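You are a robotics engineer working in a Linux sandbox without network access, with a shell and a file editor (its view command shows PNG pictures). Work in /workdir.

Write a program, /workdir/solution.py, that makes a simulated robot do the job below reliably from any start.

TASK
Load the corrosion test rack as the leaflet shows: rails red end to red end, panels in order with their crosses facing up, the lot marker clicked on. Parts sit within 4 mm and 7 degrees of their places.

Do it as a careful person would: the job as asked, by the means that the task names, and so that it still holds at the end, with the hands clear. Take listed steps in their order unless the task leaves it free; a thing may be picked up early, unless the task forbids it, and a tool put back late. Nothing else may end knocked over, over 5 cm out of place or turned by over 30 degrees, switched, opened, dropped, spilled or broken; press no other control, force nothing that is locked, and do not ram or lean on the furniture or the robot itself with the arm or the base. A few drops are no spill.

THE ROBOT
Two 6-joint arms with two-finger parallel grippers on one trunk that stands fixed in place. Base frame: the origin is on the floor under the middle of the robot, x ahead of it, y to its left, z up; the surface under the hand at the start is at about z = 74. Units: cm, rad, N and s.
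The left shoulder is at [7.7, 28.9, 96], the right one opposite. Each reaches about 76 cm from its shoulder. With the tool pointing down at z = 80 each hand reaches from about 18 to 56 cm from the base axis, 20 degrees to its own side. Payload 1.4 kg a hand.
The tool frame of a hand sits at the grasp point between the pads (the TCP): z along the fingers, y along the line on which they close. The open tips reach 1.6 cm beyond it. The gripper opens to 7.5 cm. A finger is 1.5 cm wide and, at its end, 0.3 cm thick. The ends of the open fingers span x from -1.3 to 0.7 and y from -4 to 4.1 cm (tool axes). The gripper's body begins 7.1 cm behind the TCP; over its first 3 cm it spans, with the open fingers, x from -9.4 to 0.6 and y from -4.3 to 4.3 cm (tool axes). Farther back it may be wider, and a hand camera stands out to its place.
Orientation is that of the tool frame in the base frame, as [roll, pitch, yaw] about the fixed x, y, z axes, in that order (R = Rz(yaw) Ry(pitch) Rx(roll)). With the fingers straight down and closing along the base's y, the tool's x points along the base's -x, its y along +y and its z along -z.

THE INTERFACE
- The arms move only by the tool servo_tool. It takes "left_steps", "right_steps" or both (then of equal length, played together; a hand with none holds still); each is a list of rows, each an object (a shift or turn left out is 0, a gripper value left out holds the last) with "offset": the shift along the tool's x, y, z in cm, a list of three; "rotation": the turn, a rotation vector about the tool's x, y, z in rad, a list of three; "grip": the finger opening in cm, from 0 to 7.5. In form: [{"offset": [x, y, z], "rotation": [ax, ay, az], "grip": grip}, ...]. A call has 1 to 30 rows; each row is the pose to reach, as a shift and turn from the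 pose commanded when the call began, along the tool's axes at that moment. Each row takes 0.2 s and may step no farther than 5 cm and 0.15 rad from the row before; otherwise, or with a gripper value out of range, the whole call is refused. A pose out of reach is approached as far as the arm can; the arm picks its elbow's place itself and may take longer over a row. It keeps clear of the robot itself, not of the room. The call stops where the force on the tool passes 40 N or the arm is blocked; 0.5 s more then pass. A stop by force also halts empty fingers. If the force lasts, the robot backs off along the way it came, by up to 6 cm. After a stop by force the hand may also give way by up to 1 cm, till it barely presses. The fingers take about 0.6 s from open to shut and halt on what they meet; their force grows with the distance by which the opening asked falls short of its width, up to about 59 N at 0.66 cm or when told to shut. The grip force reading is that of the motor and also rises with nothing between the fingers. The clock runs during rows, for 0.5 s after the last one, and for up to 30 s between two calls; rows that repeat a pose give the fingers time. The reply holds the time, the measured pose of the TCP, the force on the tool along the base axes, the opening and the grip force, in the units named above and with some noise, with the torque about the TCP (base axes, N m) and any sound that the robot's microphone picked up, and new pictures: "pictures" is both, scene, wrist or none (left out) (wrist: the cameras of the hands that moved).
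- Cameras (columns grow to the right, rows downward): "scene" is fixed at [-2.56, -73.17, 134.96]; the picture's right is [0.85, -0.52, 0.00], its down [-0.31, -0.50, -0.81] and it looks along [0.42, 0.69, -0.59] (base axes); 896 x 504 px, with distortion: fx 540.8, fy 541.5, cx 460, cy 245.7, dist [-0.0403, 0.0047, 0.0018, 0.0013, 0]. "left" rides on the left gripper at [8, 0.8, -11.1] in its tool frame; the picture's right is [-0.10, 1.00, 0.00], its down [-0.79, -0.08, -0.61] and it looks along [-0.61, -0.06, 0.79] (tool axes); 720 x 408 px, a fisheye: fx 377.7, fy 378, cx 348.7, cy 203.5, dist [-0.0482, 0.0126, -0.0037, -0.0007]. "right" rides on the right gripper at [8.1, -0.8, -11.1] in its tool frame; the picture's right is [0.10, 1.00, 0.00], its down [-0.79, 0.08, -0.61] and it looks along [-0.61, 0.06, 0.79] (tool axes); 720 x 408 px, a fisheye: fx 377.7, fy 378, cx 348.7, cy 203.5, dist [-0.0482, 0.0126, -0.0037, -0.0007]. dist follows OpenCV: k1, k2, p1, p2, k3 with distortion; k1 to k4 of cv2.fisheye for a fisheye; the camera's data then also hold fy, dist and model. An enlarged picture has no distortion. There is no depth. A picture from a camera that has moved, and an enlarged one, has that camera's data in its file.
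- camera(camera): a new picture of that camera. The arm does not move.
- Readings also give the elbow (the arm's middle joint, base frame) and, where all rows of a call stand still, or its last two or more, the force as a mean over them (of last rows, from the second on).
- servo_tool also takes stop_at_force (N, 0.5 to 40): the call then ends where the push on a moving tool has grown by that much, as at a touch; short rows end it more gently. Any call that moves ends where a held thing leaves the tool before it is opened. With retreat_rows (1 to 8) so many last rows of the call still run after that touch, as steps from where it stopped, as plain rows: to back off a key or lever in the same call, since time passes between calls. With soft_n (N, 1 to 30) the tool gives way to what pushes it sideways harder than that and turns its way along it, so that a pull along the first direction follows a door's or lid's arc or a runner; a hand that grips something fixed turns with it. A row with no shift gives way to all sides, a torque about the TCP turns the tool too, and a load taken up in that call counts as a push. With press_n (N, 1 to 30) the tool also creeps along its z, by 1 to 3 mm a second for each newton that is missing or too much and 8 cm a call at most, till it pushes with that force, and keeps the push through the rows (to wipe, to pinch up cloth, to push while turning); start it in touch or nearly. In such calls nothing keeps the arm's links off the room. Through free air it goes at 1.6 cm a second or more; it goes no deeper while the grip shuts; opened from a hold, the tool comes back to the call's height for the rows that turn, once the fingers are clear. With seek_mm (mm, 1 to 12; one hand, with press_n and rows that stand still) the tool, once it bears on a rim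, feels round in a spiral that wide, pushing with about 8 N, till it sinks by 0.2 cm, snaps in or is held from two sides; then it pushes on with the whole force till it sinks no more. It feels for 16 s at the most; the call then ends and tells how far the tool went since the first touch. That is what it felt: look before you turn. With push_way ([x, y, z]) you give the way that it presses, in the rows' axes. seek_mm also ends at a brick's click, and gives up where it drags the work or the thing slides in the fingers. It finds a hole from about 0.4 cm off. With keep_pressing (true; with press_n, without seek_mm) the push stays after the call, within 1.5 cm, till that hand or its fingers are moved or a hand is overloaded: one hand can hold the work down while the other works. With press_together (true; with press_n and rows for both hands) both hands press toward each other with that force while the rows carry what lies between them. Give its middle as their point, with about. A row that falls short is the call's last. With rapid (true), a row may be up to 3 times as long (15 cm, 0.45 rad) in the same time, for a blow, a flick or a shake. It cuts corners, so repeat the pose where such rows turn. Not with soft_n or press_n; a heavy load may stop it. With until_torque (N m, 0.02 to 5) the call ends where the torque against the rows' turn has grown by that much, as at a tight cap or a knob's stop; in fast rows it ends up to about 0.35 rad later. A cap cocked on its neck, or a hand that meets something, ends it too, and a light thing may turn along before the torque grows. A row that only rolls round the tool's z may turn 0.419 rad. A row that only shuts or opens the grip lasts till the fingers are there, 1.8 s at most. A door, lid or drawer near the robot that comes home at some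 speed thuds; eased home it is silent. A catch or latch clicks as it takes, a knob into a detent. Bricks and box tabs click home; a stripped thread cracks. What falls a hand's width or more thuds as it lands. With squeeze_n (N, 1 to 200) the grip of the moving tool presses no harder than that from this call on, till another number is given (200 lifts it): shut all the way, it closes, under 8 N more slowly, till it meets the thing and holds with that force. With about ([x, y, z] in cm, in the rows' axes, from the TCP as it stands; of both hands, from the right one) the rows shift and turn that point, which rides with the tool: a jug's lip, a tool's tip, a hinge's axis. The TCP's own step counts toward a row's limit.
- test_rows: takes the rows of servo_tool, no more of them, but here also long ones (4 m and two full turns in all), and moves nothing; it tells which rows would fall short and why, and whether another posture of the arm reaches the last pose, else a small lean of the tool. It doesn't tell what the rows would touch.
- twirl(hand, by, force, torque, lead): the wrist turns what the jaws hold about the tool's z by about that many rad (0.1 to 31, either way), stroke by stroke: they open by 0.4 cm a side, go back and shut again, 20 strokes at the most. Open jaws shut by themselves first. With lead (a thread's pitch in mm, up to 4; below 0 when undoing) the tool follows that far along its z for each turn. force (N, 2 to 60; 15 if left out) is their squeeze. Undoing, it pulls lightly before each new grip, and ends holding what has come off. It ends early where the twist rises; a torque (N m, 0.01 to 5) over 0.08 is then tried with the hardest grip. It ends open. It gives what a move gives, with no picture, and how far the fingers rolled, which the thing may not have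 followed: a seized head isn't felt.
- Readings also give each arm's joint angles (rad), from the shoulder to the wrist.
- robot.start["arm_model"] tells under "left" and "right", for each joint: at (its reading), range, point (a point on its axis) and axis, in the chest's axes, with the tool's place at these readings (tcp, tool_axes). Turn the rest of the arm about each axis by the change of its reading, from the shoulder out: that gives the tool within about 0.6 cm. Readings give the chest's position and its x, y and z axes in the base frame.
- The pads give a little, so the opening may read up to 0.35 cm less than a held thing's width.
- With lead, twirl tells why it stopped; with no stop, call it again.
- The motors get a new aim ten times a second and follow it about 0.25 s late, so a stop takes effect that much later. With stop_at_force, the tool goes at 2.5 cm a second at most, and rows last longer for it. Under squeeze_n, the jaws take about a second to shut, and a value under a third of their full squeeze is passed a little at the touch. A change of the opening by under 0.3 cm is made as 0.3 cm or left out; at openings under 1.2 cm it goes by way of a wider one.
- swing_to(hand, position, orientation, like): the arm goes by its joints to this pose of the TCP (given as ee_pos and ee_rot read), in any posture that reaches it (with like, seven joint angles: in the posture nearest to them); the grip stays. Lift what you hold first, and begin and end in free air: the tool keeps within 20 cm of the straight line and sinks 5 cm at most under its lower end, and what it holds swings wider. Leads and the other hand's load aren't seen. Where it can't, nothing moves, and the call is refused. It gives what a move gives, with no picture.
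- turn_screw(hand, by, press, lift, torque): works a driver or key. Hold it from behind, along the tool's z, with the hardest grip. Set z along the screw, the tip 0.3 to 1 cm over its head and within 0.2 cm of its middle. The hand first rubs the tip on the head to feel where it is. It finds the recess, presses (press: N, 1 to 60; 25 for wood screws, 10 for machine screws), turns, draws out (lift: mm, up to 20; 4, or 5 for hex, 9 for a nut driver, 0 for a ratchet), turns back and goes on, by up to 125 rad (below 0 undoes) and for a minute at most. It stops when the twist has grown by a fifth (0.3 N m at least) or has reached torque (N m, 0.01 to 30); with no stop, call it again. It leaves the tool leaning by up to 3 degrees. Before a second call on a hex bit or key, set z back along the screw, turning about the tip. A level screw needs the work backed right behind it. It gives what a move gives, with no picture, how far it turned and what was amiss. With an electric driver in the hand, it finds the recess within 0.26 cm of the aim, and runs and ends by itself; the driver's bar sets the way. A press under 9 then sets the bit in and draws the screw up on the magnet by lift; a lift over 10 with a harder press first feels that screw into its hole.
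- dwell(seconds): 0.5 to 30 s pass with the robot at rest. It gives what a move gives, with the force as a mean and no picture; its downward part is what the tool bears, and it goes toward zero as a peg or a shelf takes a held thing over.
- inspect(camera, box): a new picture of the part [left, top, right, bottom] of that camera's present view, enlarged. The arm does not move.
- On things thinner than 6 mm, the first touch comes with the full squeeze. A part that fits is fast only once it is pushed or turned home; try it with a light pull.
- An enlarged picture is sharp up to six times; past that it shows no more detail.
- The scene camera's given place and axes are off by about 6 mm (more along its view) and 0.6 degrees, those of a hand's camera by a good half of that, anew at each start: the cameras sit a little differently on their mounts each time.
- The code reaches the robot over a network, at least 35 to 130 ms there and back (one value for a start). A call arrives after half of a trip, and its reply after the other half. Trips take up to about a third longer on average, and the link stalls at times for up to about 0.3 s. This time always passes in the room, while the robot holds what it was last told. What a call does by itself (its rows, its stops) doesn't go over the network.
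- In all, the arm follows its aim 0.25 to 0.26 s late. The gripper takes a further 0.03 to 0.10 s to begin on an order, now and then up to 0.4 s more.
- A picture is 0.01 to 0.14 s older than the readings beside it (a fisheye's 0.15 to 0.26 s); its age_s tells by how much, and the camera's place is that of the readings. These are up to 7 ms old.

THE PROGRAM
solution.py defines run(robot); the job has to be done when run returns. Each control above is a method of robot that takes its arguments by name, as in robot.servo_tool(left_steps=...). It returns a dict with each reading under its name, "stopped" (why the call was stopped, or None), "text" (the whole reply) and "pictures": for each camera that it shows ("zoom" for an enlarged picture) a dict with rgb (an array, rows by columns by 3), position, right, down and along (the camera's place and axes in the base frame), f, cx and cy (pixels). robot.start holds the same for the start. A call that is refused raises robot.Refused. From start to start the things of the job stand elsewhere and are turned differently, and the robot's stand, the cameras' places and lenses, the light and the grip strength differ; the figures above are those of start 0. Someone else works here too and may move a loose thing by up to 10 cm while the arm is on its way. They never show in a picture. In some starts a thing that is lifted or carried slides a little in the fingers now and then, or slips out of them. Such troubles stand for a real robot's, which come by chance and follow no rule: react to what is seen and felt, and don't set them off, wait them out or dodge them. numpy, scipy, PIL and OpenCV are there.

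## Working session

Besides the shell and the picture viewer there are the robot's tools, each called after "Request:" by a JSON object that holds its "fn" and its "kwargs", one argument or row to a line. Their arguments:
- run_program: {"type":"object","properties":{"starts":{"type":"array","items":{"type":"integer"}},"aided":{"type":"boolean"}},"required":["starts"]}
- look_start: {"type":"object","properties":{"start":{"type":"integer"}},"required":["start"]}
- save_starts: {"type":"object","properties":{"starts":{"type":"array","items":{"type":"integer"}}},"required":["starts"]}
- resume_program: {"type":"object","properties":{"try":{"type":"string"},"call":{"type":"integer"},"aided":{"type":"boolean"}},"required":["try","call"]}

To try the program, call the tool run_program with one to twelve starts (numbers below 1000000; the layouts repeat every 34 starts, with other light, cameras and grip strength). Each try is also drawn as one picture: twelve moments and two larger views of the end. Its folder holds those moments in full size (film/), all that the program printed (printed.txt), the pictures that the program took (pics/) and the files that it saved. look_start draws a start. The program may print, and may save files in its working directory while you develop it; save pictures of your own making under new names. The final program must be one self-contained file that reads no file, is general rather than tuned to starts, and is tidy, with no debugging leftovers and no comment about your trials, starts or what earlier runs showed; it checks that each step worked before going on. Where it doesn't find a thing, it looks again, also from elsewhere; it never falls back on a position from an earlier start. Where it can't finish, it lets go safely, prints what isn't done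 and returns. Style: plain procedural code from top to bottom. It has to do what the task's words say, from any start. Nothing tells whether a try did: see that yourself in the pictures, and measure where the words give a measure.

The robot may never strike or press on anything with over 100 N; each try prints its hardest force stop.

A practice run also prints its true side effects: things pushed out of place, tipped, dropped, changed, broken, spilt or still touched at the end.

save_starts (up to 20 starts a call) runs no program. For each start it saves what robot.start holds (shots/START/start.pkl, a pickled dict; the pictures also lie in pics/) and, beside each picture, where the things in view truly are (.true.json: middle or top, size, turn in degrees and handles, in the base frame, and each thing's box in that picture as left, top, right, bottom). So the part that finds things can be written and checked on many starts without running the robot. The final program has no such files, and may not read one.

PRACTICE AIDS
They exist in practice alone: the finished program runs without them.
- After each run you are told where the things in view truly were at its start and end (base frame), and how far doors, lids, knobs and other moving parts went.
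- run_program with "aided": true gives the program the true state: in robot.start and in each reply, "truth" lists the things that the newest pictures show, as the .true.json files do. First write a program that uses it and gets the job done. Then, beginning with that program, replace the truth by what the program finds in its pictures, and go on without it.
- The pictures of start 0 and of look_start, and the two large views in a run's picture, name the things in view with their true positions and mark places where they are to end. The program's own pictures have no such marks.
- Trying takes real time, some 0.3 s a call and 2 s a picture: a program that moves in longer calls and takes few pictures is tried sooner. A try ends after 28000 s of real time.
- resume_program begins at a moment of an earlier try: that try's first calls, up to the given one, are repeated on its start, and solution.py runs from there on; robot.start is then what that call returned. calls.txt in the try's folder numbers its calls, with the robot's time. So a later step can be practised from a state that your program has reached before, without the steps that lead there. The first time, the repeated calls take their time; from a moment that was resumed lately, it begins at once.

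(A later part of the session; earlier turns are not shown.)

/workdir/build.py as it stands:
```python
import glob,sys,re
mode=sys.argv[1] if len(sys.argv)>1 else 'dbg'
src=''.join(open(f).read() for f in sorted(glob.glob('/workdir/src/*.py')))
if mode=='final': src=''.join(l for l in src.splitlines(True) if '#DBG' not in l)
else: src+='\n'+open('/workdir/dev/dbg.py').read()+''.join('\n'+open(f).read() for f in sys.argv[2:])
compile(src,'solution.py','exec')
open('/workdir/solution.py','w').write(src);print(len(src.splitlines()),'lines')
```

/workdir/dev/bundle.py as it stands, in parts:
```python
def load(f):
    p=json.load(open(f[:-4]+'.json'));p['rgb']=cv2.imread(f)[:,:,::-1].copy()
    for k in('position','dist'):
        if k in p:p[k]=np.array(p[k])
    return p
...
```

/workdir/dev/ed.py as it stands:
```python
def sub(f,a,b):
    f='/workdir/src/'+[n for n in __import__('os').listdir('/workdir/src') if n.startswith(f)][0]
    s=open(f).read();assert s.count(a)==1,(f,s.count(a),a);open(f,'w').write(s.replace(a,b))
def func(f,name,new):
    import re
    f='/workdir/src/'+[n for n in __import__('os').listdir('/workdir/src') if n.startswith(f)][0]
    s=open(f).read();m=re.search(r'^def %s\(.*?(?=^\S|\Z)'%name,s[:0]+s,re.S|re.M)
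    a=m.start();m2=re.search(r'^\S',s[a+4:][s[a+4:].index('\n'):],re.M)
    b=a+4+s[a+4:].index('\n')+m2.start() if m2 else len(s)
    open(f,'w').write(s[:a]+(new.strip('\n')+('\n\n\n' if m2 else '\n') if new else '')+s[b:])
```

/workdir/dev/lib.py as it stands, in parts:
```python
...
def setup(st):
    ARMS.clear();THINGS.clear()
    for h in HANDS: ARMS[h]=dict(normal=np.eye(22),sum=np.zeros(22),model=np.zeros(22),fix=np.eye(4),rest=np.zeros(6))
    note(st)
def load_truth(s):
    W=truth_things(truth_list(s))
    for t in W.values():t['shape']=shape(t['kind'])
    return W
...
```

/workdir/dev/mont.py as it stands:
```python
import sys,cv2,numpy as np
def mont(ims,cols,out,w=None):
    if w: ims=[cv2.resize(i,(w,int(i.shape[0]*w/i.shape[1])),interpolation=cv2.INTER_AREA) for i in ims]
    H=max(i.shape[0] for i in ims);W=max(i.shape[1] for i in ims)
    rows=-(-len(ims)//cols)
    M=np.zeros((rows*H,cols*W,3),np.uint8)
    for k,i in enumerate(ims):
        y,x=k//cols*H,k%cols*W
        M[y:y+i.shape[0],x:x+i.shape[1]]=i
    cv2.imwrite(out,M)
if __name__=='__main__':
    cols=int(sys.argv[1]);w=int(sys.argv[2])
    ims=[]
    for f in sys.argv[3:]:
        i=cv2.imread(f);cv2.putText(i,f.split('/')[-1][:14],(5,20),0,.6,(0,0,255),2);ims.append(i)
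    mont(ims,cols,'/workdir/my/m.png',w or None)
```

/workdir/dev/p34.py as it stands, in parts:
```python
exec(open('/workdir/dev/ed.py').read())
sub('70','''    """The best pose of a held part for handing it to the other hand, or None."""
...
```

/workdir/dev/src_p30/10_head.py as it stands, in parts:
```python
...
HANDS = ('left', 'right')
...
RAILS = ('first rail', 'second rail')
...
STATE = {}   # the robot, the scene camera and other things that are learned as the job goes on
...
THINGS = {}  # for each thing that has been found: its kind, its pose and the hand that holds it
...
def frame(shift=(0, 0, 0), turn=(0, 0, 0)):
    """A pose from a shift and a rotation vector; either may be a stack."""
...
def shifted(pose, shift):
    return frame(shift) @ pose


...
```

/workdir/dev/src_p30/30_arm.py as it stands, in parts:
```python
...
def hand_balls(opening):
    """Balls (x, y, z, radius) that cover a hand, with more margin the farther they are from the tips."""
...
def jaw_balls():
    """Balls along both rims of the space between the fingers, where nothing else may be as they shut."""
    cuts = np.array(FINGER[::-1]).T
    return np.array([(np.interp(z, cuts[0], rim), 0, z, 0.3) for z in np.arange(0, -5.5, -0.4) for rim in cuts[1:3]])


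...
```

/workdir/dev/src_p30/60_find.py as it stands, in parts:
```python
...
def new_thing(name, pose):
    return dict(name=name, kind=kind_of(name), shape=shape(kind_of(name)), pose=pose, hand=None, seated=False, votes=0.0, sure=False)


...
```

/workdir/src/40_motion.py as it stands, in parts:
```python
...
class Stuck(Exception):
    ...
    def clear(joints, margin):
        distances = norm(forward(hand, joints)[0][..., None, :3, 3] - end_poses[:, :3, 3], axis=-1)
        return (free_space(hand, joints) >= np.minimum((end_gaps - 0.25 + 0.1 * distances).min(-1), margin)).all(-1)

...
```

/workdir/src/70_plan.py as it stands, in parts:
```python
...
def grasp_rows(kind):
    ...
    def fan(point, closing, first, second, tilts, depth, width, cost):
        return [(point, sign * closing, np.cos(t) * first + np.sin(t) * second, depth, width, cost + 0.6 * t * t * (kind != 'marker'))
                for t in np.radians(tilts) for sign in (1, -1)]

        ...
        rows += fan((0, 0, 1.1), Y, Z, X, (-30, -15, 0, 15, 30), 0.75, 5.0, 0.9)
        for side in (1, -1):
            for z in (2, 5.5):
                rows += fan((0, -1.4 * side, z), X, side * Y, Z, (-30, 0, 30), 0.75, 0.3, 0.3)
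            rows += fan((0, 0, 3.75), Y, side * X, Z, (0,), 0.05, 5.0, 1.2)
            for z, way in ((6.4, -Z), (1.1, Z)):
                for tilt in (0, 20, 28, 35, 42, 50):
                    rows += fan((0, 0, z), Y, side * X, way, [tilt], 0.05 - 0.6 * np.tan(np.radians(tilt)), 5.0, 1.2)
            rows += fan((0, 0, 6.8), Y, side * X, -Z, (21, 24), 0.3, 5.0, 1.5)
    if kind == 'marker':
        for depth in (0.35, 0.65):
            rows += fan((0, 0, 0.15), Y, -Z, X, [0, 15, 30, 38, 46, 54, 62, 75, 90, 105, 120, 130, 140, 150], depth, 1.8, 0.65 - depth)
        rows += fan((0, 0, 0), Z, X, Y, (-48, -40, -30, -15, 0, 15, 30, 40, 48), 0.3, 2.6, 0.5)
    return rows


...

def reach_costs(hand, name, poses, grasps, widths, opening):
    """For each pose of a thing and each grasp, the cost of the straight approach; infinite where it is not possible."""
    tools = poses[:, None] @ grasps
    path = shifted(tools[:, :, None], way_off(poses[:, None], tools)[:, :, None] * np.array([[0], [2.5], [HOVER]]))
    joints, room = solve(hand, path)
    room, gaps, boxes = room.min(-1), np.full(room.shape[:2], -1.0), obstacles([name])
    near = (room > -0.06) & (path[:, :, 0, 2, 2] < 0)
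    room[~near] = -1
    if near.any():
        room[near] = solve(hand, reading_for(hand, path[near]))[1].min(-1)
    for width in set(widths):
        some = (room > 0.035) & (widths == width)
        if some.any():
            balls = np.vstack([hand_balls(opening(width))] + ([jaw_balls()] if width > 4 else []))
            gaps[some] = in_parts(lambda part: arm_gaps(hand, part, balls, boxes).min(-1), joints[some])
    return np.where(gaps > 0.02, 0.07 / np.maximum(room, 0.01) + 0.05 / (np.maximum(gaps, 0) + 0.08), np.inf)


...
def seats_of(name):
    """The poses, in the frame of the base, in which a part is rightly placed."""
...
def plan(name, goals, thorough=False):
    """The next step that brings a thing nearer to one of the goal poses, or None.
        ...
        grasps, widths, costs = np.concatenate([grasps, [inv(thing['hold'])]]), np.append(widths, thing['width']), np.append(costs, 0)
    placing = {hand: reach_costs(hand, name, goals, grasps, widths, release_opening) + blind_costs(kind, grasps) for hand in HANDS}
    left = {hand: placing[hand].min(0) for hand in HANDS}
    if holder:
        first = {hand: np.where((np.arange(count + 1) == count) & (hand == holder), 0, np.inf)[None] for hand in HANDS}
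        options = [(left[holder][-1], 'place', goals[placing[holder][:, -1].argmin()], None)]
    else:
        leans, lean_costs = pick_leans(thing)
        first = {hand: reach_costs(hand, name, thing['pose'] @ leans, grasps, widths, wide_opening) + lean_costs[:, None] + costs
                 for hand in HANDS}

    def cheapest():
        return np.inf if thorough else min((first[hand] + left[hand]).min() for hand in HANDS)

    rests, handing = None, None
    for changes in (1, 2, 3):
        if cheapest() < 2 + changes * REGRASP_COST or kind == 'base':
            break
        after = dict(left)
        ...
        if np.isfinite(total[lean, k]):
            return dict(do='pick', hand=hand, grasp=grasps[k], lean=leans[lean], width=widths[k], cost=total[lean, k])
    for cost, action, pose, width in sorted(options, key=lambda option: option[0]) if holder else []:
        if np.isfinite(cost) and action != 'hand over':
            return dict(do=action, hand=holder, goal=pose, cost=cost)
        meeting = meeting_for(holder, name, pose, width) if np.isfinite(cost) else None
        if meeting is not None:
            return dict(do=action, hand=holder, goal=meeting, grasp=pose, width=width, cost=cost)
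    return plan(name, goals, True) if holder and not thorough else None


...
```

View /workdir/shots/1044/pics/000_scene.png

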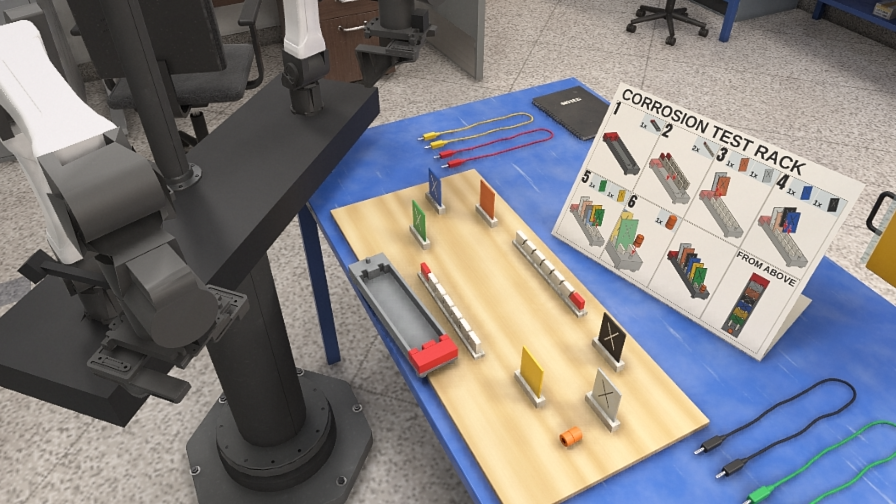

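```bash
cd /workdir && cat lg; ls -d runs/*_start58 runs/*_start92 runs/*_start126 runs/*_start24 runs/*_start228 2>/dev/null; grep -n -E "STEP|SETBACK" runs/030_start126/log.txt | cut -c1-150 | sed -n 1,60p
```

```text
#!/bin/bash
# lg run pattern
grep -h "${2:-STEP\|SET\|inserted\|seat check\|TEXT\|closing}" /workdir/runs/$1*/log.txt | cut -c1-${3:-150}
runs/023_start58
runs/025_start24
runs/027_start92
runs/030_start126
runs/041_start228
runs/042_start126
runs/042_start228
111:  16.5 STEP base pick right 0.37 6.55 [-0.26 -0.   -0.97  0.18  0.    3.19]
137:  61.0 STEP base place right 0.16 None 
155:  71.3 STEP first rail pick left 2.81 0.8 [-0.26 -0.   -0.97  6.2   0.    2.64]
183: 101.2 STEP first rail place left 0.38 None 
267: 148.1 STEP second rail pick right 1.27 0.8 [ 0.    0.   -1.    6.01  0.    2.66]
295: 181.3 STEP second rail place right 0.38 None 
379: 240.2 STEP zinc pick right 3.72 5.0 [-0.94 -0.   -0.34  1.53  0.    6.96]
405: 262.9 STEP zinc place right 1.62 None 
457: 302.8 STEP copper pick left 6.55 0.3 [-0.   -0.26 -0.97  0.    0.18  7.09]
484: 331.8 STEP copper hand over left 10.33 5.0 [-1.   -0.   -0.    1.41  0.    6.4 ]
521: 374.7 STEP copper rest right 3.91 None 
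583: 420.0 STEP copper pick right 0.4 0.3 [-0.   -0.5  -0.87  0.    0.35  7.01]
611: 444.6 STEP copper place right 0.14 None 
671: 490.4 STEP yellow pick right 1.84 0.3 [-0.   -0.87 -0.5   0.    0.61  6.76]
713: 523.4 STEP yellow place right 0.89 None 
768: 575.4 STEP black pick right 4.58 5.0 [-0.91 -0.   -0.41  1.06  0.    7.27]
783: 589.4 SETBACK the hand met something above the black
785: 592.0 STEP black pick right 4.87 5.0 [-0.91 -0.   -0.41  1.06  0.    7.27]
798: 599.1 SETBACK the hand met something above the black
800: 601.6 STEP black pick right 5.48 5.0 [-0.91 -0.   -0.41  1.06  0.    7.27]
828: 618.9 STEP black place right 1.63 None 
895: 660.5 SETBACK the black does not sit right
896: 660.5 STEP black pick right 1.46 0.3 [-0.   -0.71 -0.71  0.    1.8   6.9 ]
923: 682.0 STEP black place right 0.12 None 
981: 720.0 STEP blue pick right 2.12 5.0 [-0.71 -0.   -0.71  0.5   0.    6.9 ]
1008: 742.3 STEP blue place right 0.92 None 
1084: 785.5 STEP yellow pick right 0.36 0.3 [-0.   -0.26 -0.97  0.    0.18  7.09]
1111: 808.1 STEP yellow place right 0.17 None 
1171: 850.2 STEP green pick right 0.94 0.3 [-0.   -0.5  -0.87  0.    0.35  7.01]
1199: 874.5 STEP green place right 0.11 None 
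1257: 915.2 STEP marker pick right 5.97 1.8 [ 0.64  0.    0.77 -0.71  0.   -0.7 ]
1284: 938.8 STEP marker rest right 3.99 None 
1303: 957.3 STEP marker pick left 0.84 1.8 [ 0.88  0.   -0.47 -0.98  0.    0.67]
1331: 987.1 STEP marker place left 0.21 None 
1457:1079.3 STEP press marker right 3 0.18
```

```bash
cd /workdir && sed -n 768,830p runs/030_start126/log.txt | cut -c1-190 | grep -v -E "snap|  test" | head -64; for r in 023_start58 027_start92 025_start24; do echo $r; grep -E "STEP black|SETBACK|STEP yellow" runs/$r/log.txt | cut -c1-120|head -12; done
```

```text
 575.4 STEP black pick right 4.58 5.0 [-0.91 -0.   -0.41  1.06  0.    7.27]
 576.8 grip right 6.8 None op 6.76 F [0.8 0.7 1.1] 0.0
 581.9   servo right 21 F [-11.4  -2.7  -0.3] op 6.76 lag [ 0.24  0.04  0.64  0.57 -0.75 -0.12]
 581.9  locate right 0.63 [-0.1   0.03  0.    0.08  0.08  0.  ]
 581.9   match black edges 0.71 0.75 56 colours 0.96 25 [ 0.01 -0.02 -0.   -0.01 -0.    0.21]
 581.9    marks black [None, None, None, None]
 583.9   servo right 5 F [ 9.7  2.  -1.3] op 6.76 lag [ 0.19  0.04  0.33  0.29 -0.43  0.03]
 583.9  locate right 0.84 [ 0.   -0.15  0.27  0.08  0.07 -0.05]
 583.9   match black edges 0.86 0.92 54 colours 0.93 81 [ 0.03  0.04 -0.   -0.   -0.   -0.18]
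 585.3   servo right 2 F [ 4.  -0.6  0.3] op 6.76 lag [-0.08  0.11  0.11 -0.03  0.18  0.17]
 586.7   servo right 3 F [7.1 1.1 0.1] op 6.76 lag [-0.14  0.07  0.18  0.01  0.1   0.2 ]
 588.1   servo right 3 F [10.3  1.5 -2.6] op 6.76 lag [-0.11  0.17  0.17  0.12 -0.16  0.25]
 589.4   servo right 3 F [-3.1 -0.2  2. ] op 6.76 lag [-0.1   0.15  0.48  0.14 -0.27  0.18]
 589.4 SETBACK the hand met something above the black
 592.0   servo right 7 F [ 6.4  2.1 -0.6] op 6.76 lag [-0.07  0.12  0.16 -0.03 -0.02  0.12]
 592.0 STEP black pick right 4.87 5.0 [-0.91 -0.   -0.41  1.06  0.    7.27]
 593.0 grip right 6.8 None op 6.76 F [ 6.3  1.7 -0.5] 0.0
 594.2   servo right 2 F [-9.  -2.3  0.6] op 6.76 lag [ 0.02  0.05  0.57  0.22 -0.6  -0.13]
 594.2  locate right 0.75 [-0.08 -0.06 -0.3   0.    0.11 -0.03]
 594.2   match black edges 0.76 0.8 60 colours 0.89 36 [ 0.02  0.02 -0.   -0.01 -0.    0.12]
 594.2    marks black [None, None, None, None]
 596.0   servo right 4 F [ 9.7  2.2 -0.7] op 6.76 lag [-0.34  0.07 -0.09  0.13  0.27 -0.04]
 596.0  locate right 0.87 [ 0.11 -0.11 -0.02  0.04  0.05 -0.13]
 596.0   match black edges 0.94 0.95 60 colours 0.92 89 [ 0.01  0.01  0.    0.    0.   -0.03]
 597.7   servo right 3 F [ 5.1  1.4 -0.6] op 6.76 lag [ 0.02  0.08  0.08  0.02 -0.21 -0.1 ]
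 599.1   servo right 3 F [-8.2 -1.6  0.6] op 6.76 lag [ 0.15  0.11  0.43  0.21 -0.58 -0.09]
 599.1 SETBACK the hand met something above the black
 601.6   servo right 7 F [-3.3 -0.9 -0.7] op 6.76 lag [ 0.13  0.02  0.07  0.01 -0.34 -0.06]
 601.6 STEP black pick right 5.48 5.0 [-0.91 -0.   -0.41  1.06  0.    7.27]
 602.6 grip right 6.8 None op 6.76 F [-2.4 -0.9 -0.9] 0.1
 603.8   servo right 2 F [ 3.4  1.4 -1. ] op 6.76 lag [ 0.07  0.01  0.17  0.14 -0.33 -0.2 ]
 603.8  locate right 0.78 [-0.14  0.03  0.03 -0.06  0.03  0.06]
 603.8   match black edges 0.78 0.8 60 colours 0.95 37 [ 0.01  0.   -0.   -0.01 -0.    0.11]
 603.8    marks black [1.198, None, None, None]
 605.8   servo right 5 F [-9.3 -1.5  0. ] op 6.76 lag [ 0.12  0.03  0.43  0.16 -0.24  0.07]
 605.8  locate right 0.86 [-0.11  0.1   0.02  0.03  0.05  0.02]
 605.8   match black edges 0.9 0.9 56 colours 0.91 82 [ 0.    0.    0.    0.    0.   -0.01]
 607.3   servo right 2 F [ 7.5  2.2 -0.9] op 6.76 lag [ 0.06  0.06 -0.2  -0.04  0.05  0.02]
 608.6   servo right 3 F [ 5.2  1.2 -1.6] op 6.76 lag [-0.03  0.06 -0.16 -0.03  0.15  0.02]
 610.0   servo right 3 F [-7.1 -1.8  1.3] op 6.76 lag [ 0.07 -0.01  0.15  0.06 -0.18 -0.04]
 611.4   servo right 3 F [2.1 0.4 2.2] op 6.76 lag [ 0.04  0.07  0.37  0.12 -0.3   0.11]
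 612.9   servo right 3 F [5.1 1.2 0. ] op 6.76 lag [-0.01  0.06  0.07  0.09 -0.15 -0.01]
 612.9  locate right 0.81 [ 0.12  0.07  0.15  0.04 -0.15  0.02]
 612.9   match black edges 0.94 0.95 66 colours 0.95 104 [-0.    0.    0.    0.    0.   -0.03]
 614.1   servo right 1 F [ 7.2  3.  -1.6] op 6.76 lag [ 0.03  0.03 -0.11  0.14 -0.01  0.  ]
 614.1 closing black [-0.08  0.   -0.08  0.03  0.11 -0.08]
 616.1 grip right 0 None op 4.92 F [ 7.3  1.8 -0.3] 53.8
 618.9   servo right 10 F [-6.5 -2.2 -1.8] op 4.92 lag [-0.07  0.06 -0.36 -0.21  0.57 -0.06]
 618.9  locate right 0.59 [-0.09 -0.09 -0.24 -0.29 -0.06  0.14]
 618.9  locate right 0.64 [-0.11 -0.1  -0.42  0.02  0.02 -0.14]
 618.9   match black edges 0.81 0.92 84 colours 0.96 117 [ 0.01  0.   -0.11 -0.06  0.03 -0.  ]
 618.9   hold black [ 0.02 -0.   -0.02  0.01  0.17 -0.02] spread 0.36 1
 618.9 STEP black place right 1.63 None 
 625.1   servo right 25 F [-0.4  0.6 -0.1] op 4.92 lag [ 0.05 -0.03  0.09  0.21 -0.01  0.35]
 625.1  locate right 0.8 [-0.05  0.    0.01 -0.01 -0.01 -0.08]
023_start58
 469.9 SETBACK there is no way to bring the black to its place
 483.1 SETBACK there is no way to bring the black to its place
 502.9 SETBACK there is no way to bring the black to its place
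 516.2 SETBACK there is no way to bring the black to its place
 536.5 SETBACK there is no way to bring the black to its place
 550.1 SETBACK there is no way to bring the black to its place
 569.9 SETBACK there is no way to bring the black to its place
 590.8 SETBACK there is no way to bring the black to its place
027_start92
 366.6 SETBACK no clear way for the left hand
 399.5 SETBACK there is no way to bring the black to its place
 417.0 SETBACK there is no way to bring the black to its place
 433.6 SETBACK there is no way to bring the black to its place
 452.8 SETBACK there is no way to bring the black to its place
 472.1 SETBACK there is no way to bring the black to its place
 490.0 SETBACK there is no way to bring the black to its place
 508.4 SETBACK there is no way to bring the black to its place
 524.8 SETBACK there is no way to bring the black to its place
025_start24grep: runs/025_start24/log.txt: No such file or directory
```

```bash
cd /workdir && cat src/75_look.py
```

```text
# ---------------------------------------------------------------- looking

LOOKOUTS = [(x, y, 3) for x, y in ((0, -22), (0, 22), (0, 0), (-14, -35), (-14, 35), (14, -25), (14, 25), (-16, 0))]  # on the board


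def new_view(camera, picture=None):
    """A view, with the pose that its camera is expected to have."""
    picture = picture or STATE['robot'].camera(camera=camera)['pictures'][camera]
    if camera == 'scene':
        return make_view(camera, picture, STATE['scene']['pose'] if 'scene' in STATE else given_pose(picture))
    return make_view(camera, picture, tool_pose(camera) @ ARMS[camera]['mount'])


def calibrate(hand):
    """Finds how the camera truly sits on a hand, from where it shows the fingers."""
    doubt = doubt_of(0.25, 0.003)
    for opening in (2.5, 7.5):
        set_grip(hand, opening, 3)
        view = new_view(hand)
        fingers = [body for body in view['robot'] if body['name'] == hand + ' fingers']
        motion, found, _, left = fit([view], fingers, view['pose'][:3, 3], doubt)
        if found[0] > 0.4:
            ARMS[hand]['mount'], doubt = inv(motion @ tool_pose(hand)) @ view['pose'], 2 * left
        log('mount', hand, opening, found, ARMS[hand]['mount'][:3, 3])  #DBG
    ARMS[hand]['order'] = ARMS[hand]['read']
    return dict(view, pose=tool_pose(hand) @ ARMS[hand]['mount'])


def locate(view):
    """Corrects a view by the things that stand still; a hand's view so tells where that hand truly is."""
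    camera, best = view['camera'], (0.5, None)
    if camera == 'scene':
        doubt, pivot = doubt_of(0.05, 0.001), None
    else:
        doubt, pivot = reading_doubt(camera), tool_pose(camera)[:3, 3]
    for still, widening, handicap in ((None, 1, 0), (None, 9, 0.02), ([THINGS['board']], 2, 0.08)):
        if best[0] < 0.62:
            trial = dict(view, robot=[dict(body) for body in view['robot']])
            match = align_camera(trial, widening * doubt, pivot, still)
            log(' locate', camera, match, change_of(tool_pose(camera), trial['pose'] @ inv(ARMS[camera]['mount'])) * [1, 1, 1, 57, 57, 57] if camera in ARMS else '')  #DBG
            best = max(best, (match - handicap, trial), key=lambda result: result[0])
    if best[1]:
        view.update(best[1], located=True)
        if camera not in TINTS:
            learn_tint(view)
        if camera == 'scene':
            STATE['scene'] = view
        else:
            learn_error(camera, view['pose'] @ inv(ARMS[camera]['mount']))
    return view['located']


def look(camera):
    view = new_view(camera)
    locate(view)
    snap('look', view)  #DBG
    return view


def close_up(view, point, radius):
    """An enlarged view of a point, from a camera that has not moved since the given view; none if it is out of sight."""
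    pixel = project(view, point[None])[0]
    if not inside(view, pixel, 10):
        return []
    half = np.clip(radius * view['focal'][0] / norm(point - view['pose'][:3, 3]), 55, 190)
    pixel = np.clip(pixel, half + 1, view['size'] - half - 1)
    picture = STATE['robot'].inspect(camera=view['camera'], box=[int(v) for v in (*pixel - half, *pixel + half)])['pictures']['zoom']
    zoom = make_view(view['camera'], picture, view['pose'] @ inv(view['given']) @ given_pose(picture))
    trial = dict(zoom, camera=None)
    match = align_camera(trial, doubt_of(0.12, 0.001), point)
    log(' zoom', view['camera'], match, (trial['pose'] @ inv(zoom['pose']) @ frame(point))[:3, 3] - point)  #DBG
    zoom.update(pose=trial['pose'] if match > 0.5 else zoom['pose'], located=match > 0.5 or view['located'])
    snap('zoom', zoom)  #DBG
    return [zoom]


def believe(views, thing, narrow, wide, margin=0.07):
    """Takes on the better of two fits, each given as a share of edges, a count of points and a pose.

    Tells whether the thing is there, or None where the views show too little of it."""
    edges, points, pose = narrow
    if wide[0] > edges + margin and wide[1] > 40:
        shown = sum(len(visible_edges(view, [dict(thing, pose=wide[2])])[0]) for view in views)
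        before = sum(len(visible_edges(view, [thing])[0]) for view in views)
        if (wide[0] - 0.3) * min(shown / max(before, 1), 1) > edges - 0.3 + margin:
            edges, points, pose = wide
    colours, count = paint_share(views, dict(thing, pose=pose))
    log('  match', thing['name'], 'edges', narrow[0], wide[0], points, 'colours', colours, count, change_of(thing['pose'], pose) * [1, 1, 1, 57, 57, 57])  #DBG
    if edges > 0.6 or (edges > 0.48 and (colours > 0.3 or count < 20)):
        thing['pose'] = pose
        return True
    return False if points > 40 else None


def spread_of(thing, doubt):
    """How far a part's corners may be off within a doubt."""
    return np.sqrt(np.trace(doubt[:3, :3]) + np.trace(doubt[3:, 3:]) * {'marker': 0.2, 'panel': 4}.get(thing['kind'], 3) ** 2)


def examine(name, views):
    """Refines the pose of a thing at rest, and tells whether it is still about there."""
    thing, fits = THINGS[name], []
    flat = name == 'base' and base_is_steady()
    for shift, tilt in ((0.12, 0.003), (0.5, 0.003 if flat else 0.03)):
        trial = dict(thing)
        match = adjust(views, trial, shift, shift / {'marker': 1.5, 'panel': 4}.get(thing['kind'], 10), tilt)
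        fits.append((*match, level(trial['pose']) if flat else trial['pose']))
    there = believe(views, thing, *fits)
    carry_along()
    return there


def is_gone(name, *views):
    """Whether the hands' views miss a thing. Glare can hide its edges, so the scene camera and the last search have a say."""
    thing, lost = THINGS[name], STATE['lost']
    if examine(name, views) is not False:
        return False
    found_again = lost.get('name') == name and norm(middle_of(lost) - middle_of(thing)) < 0.5
    return not (found_again and paint_share(views, thing)[0] > 0.6 or examine(name, close_up(STATE['scene'], middle_of(thing), 8)))


def notice_changes(view):
    """Checks that a view does not show bare ground where a loose thing should be."""
    for name, thing in list(THINGS.items()):
        if view['located'] and name not in ('board', 'leaflet') and not thing['hand'] and not thing['seated']:
            pixels, seen = showing(view, thing, *spots_of(thing)[:2])
            bare = sample(painted(view, 'wood') | painted(view, 'table') & (name != 'blue'), pixels[seen])
            if bare.sum() > max(15, 0.6 * len(bare)) and is_gone(name, view):
                lose(name)


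def between_pads(hold, grasp):
    """The nearest hold that the pads allow: a part can only slide and swing between them."""
    slip = hold @ grasp
    return frame(slip[:3, 3] * (1, 0, 1), turn_of(slip) * Y) @ inv(grasp)


def fit_slip(views, thing, slide, swing):
    """Fits a held part within a doubt: gives the share of edges, the count of points, the pose and the spread that is left."""
    tool = tool_pose(thing['hand'])
    doubt = doubt_of(np.array([slide, 0.03, slide]), np.array([0.005, swing, 0.005]), tool)
    motion, found, counts, left = fit(views, [thing], apply(tool, [(0, 0, 1)])[0], doubt)
    return found[0] * min(1, counts[0] / 15), counts[0], motion @ thing['pose'], spread_of(thing, left)


def fit_far_slip(view, thing, swing):
    """Fits a held part from a start that has slid out and swung in the fingers; such a fit counts for less."""
    pads = tool_pose(thing['hand']) @ frame(Z)
    pose = pads @ frame(0.5 * Z, swing * Y) @ inv(pads) @ thing['pose']
    for doubt in ((0.7, 0.08), (0.3, 0.05), (0.2, 0.03)):
        edges, points, pose, spread = fit_slip([view], dict(thing, pose=pose), *doubt)
    return (edges - 0.05) * (points > 40), points, pose, spread


def follow_slip(view, thing):
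    """Fits a held part as having stayed put or as having slipped, and tells whether it is there.

    The less the view pins it down, the better a far slip has to match before it is believed."""
    own = view['camera'] == thing['hand']
    doubts = [(0.06, 0.01), (0.2, 0.05), (0.5, 0.15)] + ([] if own else [(0.9, 0.06), (0.9, 0.3)])
    fits = [fit_slip([view], thing, *doubt) for doubt in doubts]
    if fits[0][0] < 0.45 and max(result[0] for result in fits) < 0.7:
        fits += [fit_far_slip(view, thing, swing) for swing in (-0.45, -0.2, 0.2, 0.45)]
    colours = [paint_share([view], dict(thing, pose=pose))[0] for _, _, pose, _ in fits]
    best = max(range(1, len(fits)), key=lambda k: fits[k][0] - 0.03 * (k > 1) - (colours[k] < colours[0] - 0.25))
    margin = np.interp(fits[2][3], (0.1, 0.18, 0.24), (0.02, 0.07, 0.25 if own else 0.1))
    return believe([view], thing, fits[0][:3], fits[best][:3], margin)


def check_hold(name, views):
    """Refines how a part sits in the fingers, and tells whether it is there, by the last view that shows enough of it.

    The views are taken one by one, as a small offset between them would pass for a swing."""
    thing = THINGS[name]
    tool = tool_pose(thing['hand'])
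    thing['pose'] = tool @ between_pads(thing['hold'], thing['grasp'])
    there = [verdict for verdict in (follow_slip(view, thing) for view in views) if verdict is not None]
    if len(there) > 1 and all(there):
        thing['pose'] = fit_slip(views, thing, 0.15, 0.001)[2]
    thing['hold'] = inv(tool) @ thing['pose']
    log('  hold', name, change_of(np.eye(4), thing['hold'] @ thing['grasp']) * [1, 1, 1, 57, 57, 57], 'there', there, len(views))  #DBG
    accuracy(name)  #DBG
    return there[-1] if there else None


def park(hand):
    """Takes an arm out of the way, to its side or behind, whichever hides less from the scene camera."""
    side, eye = SIDE[hand], STATE['scene']['pose'][:3, 3]
    goals = frame([(20, 55 * side, 98), (-7, 53 * side, 99)], np.outer([1.0, 2.1], side * Z)) @ frame(turn=np.pi * Y)
    rays = unit(apply(THINGS['board']['pose'], [(x, y, 3) for x in range(-18, 19, 6) for y in range(-36, 37, 6)]) - eye)
    centres, radii = arm_balls(hand, solve(hand, goals)[0], hand_balls(2))
    hidden = (norm(np.cross(centres[:, :, None] - eye, rays), axis=-1) < radii[:, None] + 3).any(1).mean(1)
    goal = goals[np.argmin(hidden + [0, 0.03])]
    if apart(tool_pose(hand), goal)[0] > 4:
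        travel(hand, goal)


def look_at(point, facing=Z):
    """A view of a point from a free hand, if one can get there."""
    for hand in sorted(HANDS, key=lambda hand: norm(arm_axis(hand) - point)):
        if not load_of(hand):
            if not load_of(OTHER[hand]) and norm(tool_pose(OTHER[hand])[:3, 3] - point) < 35:
                park(OTHER[hand])
            if any(try_travel(hand, goal) for goal in vantages(hand, point, facing)[:12:3]):
                return [look(hand)]
    return []


def side_views(thing):
    """An enlarged view of a part, from a free hand that faces it. Of a held marker it also shows what lies below."""
    facing = thing['pose'][:3, 0]
    if thing['hand']:  # a held part can only swing about the line between the pads
        facing = tool_pose(thing['hand'])[:3, 1]
        facing = unit(facing + 0.9 * thing['pose'][:3, 0] * (thing['kind'] == 'panel'))
    point = middle_of(thing) - 2.5 * Z * bool(thing['hand'] and thing['kind'] == 'marker')
    size = np.ptp(thing['shape']['points'], axis=0).max() / 2 + 6
    return [zoom for view in look_at(point, facing) if view['located'] for zoom in close_up(view, middle_of(thing) - 2 * Z, size)]


def missing():
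    return [name for name in ('base',) + RAILS + ('marker',) + PANELS if name not in THINGS]


def spot_missing(views, least):
    """Enters the missing things that the views show. One that was lost is first looked for where it was."""
    views, lost = [view for view in views if view['located']], STATE['lost']
    if not views:
        return
    if lost.get('name') in missing() and not lost['hand'] and (lost['seated'] or lost['kind'] == 'base'):
        THINGS[lost['name']] = lost
        if not examine(lost['name'], views):
            del THINGS[lost['name']]
        carry_along()
    spot_in_holders(views)
    for name in missing():
        spot(name, views, least, middle_of(lost) if lost else None, [lost['pose']] if lost.get('name') == name and not lost['hand'] else [])
        carry_along()


def search():
    """Looks for the things that are missing, from ever more places. The fewer the views, the better a match has to be."""
    places, lost = list(apply(THINGS['board']['pose'], LOOKOUTS)), STATE['lost']
    if lost:
        near = middle_of(lost) * (1, 1, 0) + places[0] * Z
        places = [near] + sorted(places, key=lambda place: norm(place - near))
    for hand in HANDS:
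        park(hand)
        if not load_of(hand):
            set_grip(hand, 7.5)
    scene = look('scene')
    for place in places:
        views = close_up(scene, place, 16) if missing() else []
        for side, least in ((0, 1.1), (1.2, 1.0), (-1.2, 0.7)) if place is places[0] else ((0, 0.85),):
            if missing():
                log('search', missing(), place)  #DBG
                views += look_at(place, unit(Z + side * Y))
                spot_missing(views + [scene], least)
    STATE['last seen'] = []
    if missing():
        raise Stuck('cannot find: ' + ', '.join(missing()))


def make_sure_of(name, visits):
    """Looks more closely until it is plain which way round a panel or the marker lies."""
    thing = THINGS[name]
    for visit in range(visits + 1):
        if not thing['sure'] and thing['kind'] in ('panel', 'marker'):
            views = side_views(thing) if visit else close_up(STATE['scene'], middle_of(thing), 5)
            if views and (check_hold(name, views) if thing['hand'] else examine(name, views)):
                read_marks(views, thing)


def survey(robot):
    """Gets to know the arms and finds the board, the leaflet and the parts."""
    STATE.update({'robot': robot, 'setbacks': 0, 'lost': {}, 'last seen': [], 'put aside': []})
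    for hand in HANDS:
        ARMS[hand] = dict(normal=np.eye(22), sum=np.zeros(22), model=np.zeros(22), fix=np.eye(4), rest=np.zeros(6))
    note(robot.start)
    for hand, arm in ARMS.items():
        arm['mount'] = inv(arm['read']) @ given_pose(robot.start['pictures'][hand])
    views = [new_view('scene', robot.start['pictures']['scene'])] + [calibrate(hand) for hand in HANDS]
    others = [(28, 32, 103), (22, 48, 103), (32, 14, 105)]
    while not spot_board(views):
        if not others:
            raise Stuck('cannot find the board')
        x, y, z = others.pop(0)
        for hand in HANDS:
            travel(hand, frame((x, y * SIDE[hand], z), (np.pi - 0.25) * Y))
        views = [new_view(camera) for camera in ('scene',) + HANDS]
    STATE['scene'] = views[0]
    views = [view for view in views if locate(view)]
    leaflet_seen = spot_leaflet(views)
    for hand in HANDS:
        park(hand)
    views = [view for view in views if view['fisheye']] + [look('scene')]
    if not leaflet_seen:
        spot_leaflet(views)
    views += [zoom for place in apply(THINGS['board']['pose'], LOOKOUTS[:3]) for zoom in close_up(views[-1], place, 18)]
    spot_missing(views, 0.9)
    for name in ORDER:
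        if name in THINGS:
            read_marks(views, THINGS[name])
            make_sure_of(name, 0)
```

```bash
cd /workdir && cp -r src dev/src_p34 && cat > dev/p35.py <<'EOF'
exec(open('/workdir/dev/ed.py').read())
sub('70',"""            rows += fan((0, 0, 6.8), Y, side * X, -Z, (21, 24), 0.3, 5.0, 1.5)
""","""            rows += fan((0, 0, 6.85), Y, side * X, -Z, (21, 22.5, 24), 0.3, 5.0, 1.5)
            for askew in frame(turn=np.outer((-0.11, 0.11), Z))[:, :3, :3]:
                rows += fan((0, 0, 6.85), askew @ Y, side * askew @ X, -Z, (22, 24), 0.45, 5.0, 6)
""")
sub('70',"""def reach_costs(hand, name, poses, grasps, widths, opening):
    \"\"\"For each pose of a thing and each grasp, the cost of the straight approach; infinite where it is not possible.\"\"\"
""","""def reach_costs(hand, name, poses, grasps, widths, opening, tight=False):
    \"\"\"For each pose of a thing and each grasp, the cost of the straight approach; infinite where it is not possible.

    A tight approach may use the whole reach, and half of the margin round the gripper's body.\"\"\"
""")
sub('70',"""        some = (room > 0.035) & (widths == width)
        if some.any():
            balls = np.vstack([hand_balls(opening(width))] + ([jaw_balls()] if width > 4 else []))
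""","""        some = (room > (0 if tight else 0.035)) & (widths == width)
        if some.any():
            balls = np.vstack([hand_balls(opening(width))] + ([jaw_balls()] if width > 4 else []))
            balls[balls[:, 3] > 1.5, 3] -= 0.45 * tight
""")
sub('70',"""        first = {hand: reach_costs(hand, name, thing['pose'] @ leans, grasps, widths, wide_opening) + lean_costs[:, None] + costs
                 for hand in HANDS}
""","""        first = {hand: reach_costs(hand, name, thing['pose'] @ leans, grasps, widths, wide_opening, thorough) + lean_costs[:, None] + costs
                 for hand in HANDS}
""")
sub('70',"""    return plan(name, goals, True) if holder and not thorough else None
""","""    standing = kind == 'panel' and thing['pose'][2, 2] > 0.9
    return plan(name, goals, True) if (holder or standing) and not thorough else None
""")
EOF
python3 dev/p35.py && cat > dev/t25.py <<'EOF'
exec(open('/workdir/dev/lib.py').read())
s=1044;st=pickle.load(open(f'shots/{s}/start.pkl','rb'));setup(st);STATE['setbacks']=0
for dx in (-0.6,-0.3,0,0.3,0.6,0.9):
    THINGS.clear()
    for n,t in load_truth(s).items():THINGS[n]=new_thing(n,shifted(t['pose'],dx*X))
    for n in RAILS+('zinc','copper'):THINGS[n].update(pose=THINGS['base']['pose']@seats_of(n)[0],seated=True)
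    goals=THINGS['base']['pose']@seats_of('black');t0=time.time()
    a=plan('black',goals);y=THINGS.pop('yellow');b=plan('black',goals)
    print(dx,[None if p is None else (round(p['cost'],1),p['grasp'][:3,2].round(2),round(np.degrees(np.arccos(-p['grasp'][2,2])),1)) for p in (a,b)],round(time.time()-t0))
EOF
python3 dev/t25.py
```

```text
-0.6 [None, (np.float64(5.0), array([-0.91, -0.  , -0.41]), np.float64(66.0))] 8
-0.3 [None, (np.float64(8.9), array([-0.91,  0.1 , -0.41]), np.float64(66.0))] 1
0 [None, (np.float64(9.2), array([-0.91,  0.1 , -0.41]), np.float64(66.0))] 1
0.3 [None, (np.float64(10.1), array([-0.91,  0.1 , -0.41]), np.float64(66.0))] 1
0.6 [None, (np.float64(14.9), array([-0.91,  0.1 , -0.41]), np.float64(66.0))] 1
0.9 [None, None] 1
```

```bash
cd /workdir && python3 build.py dbg
```

```text
2443 lines
```

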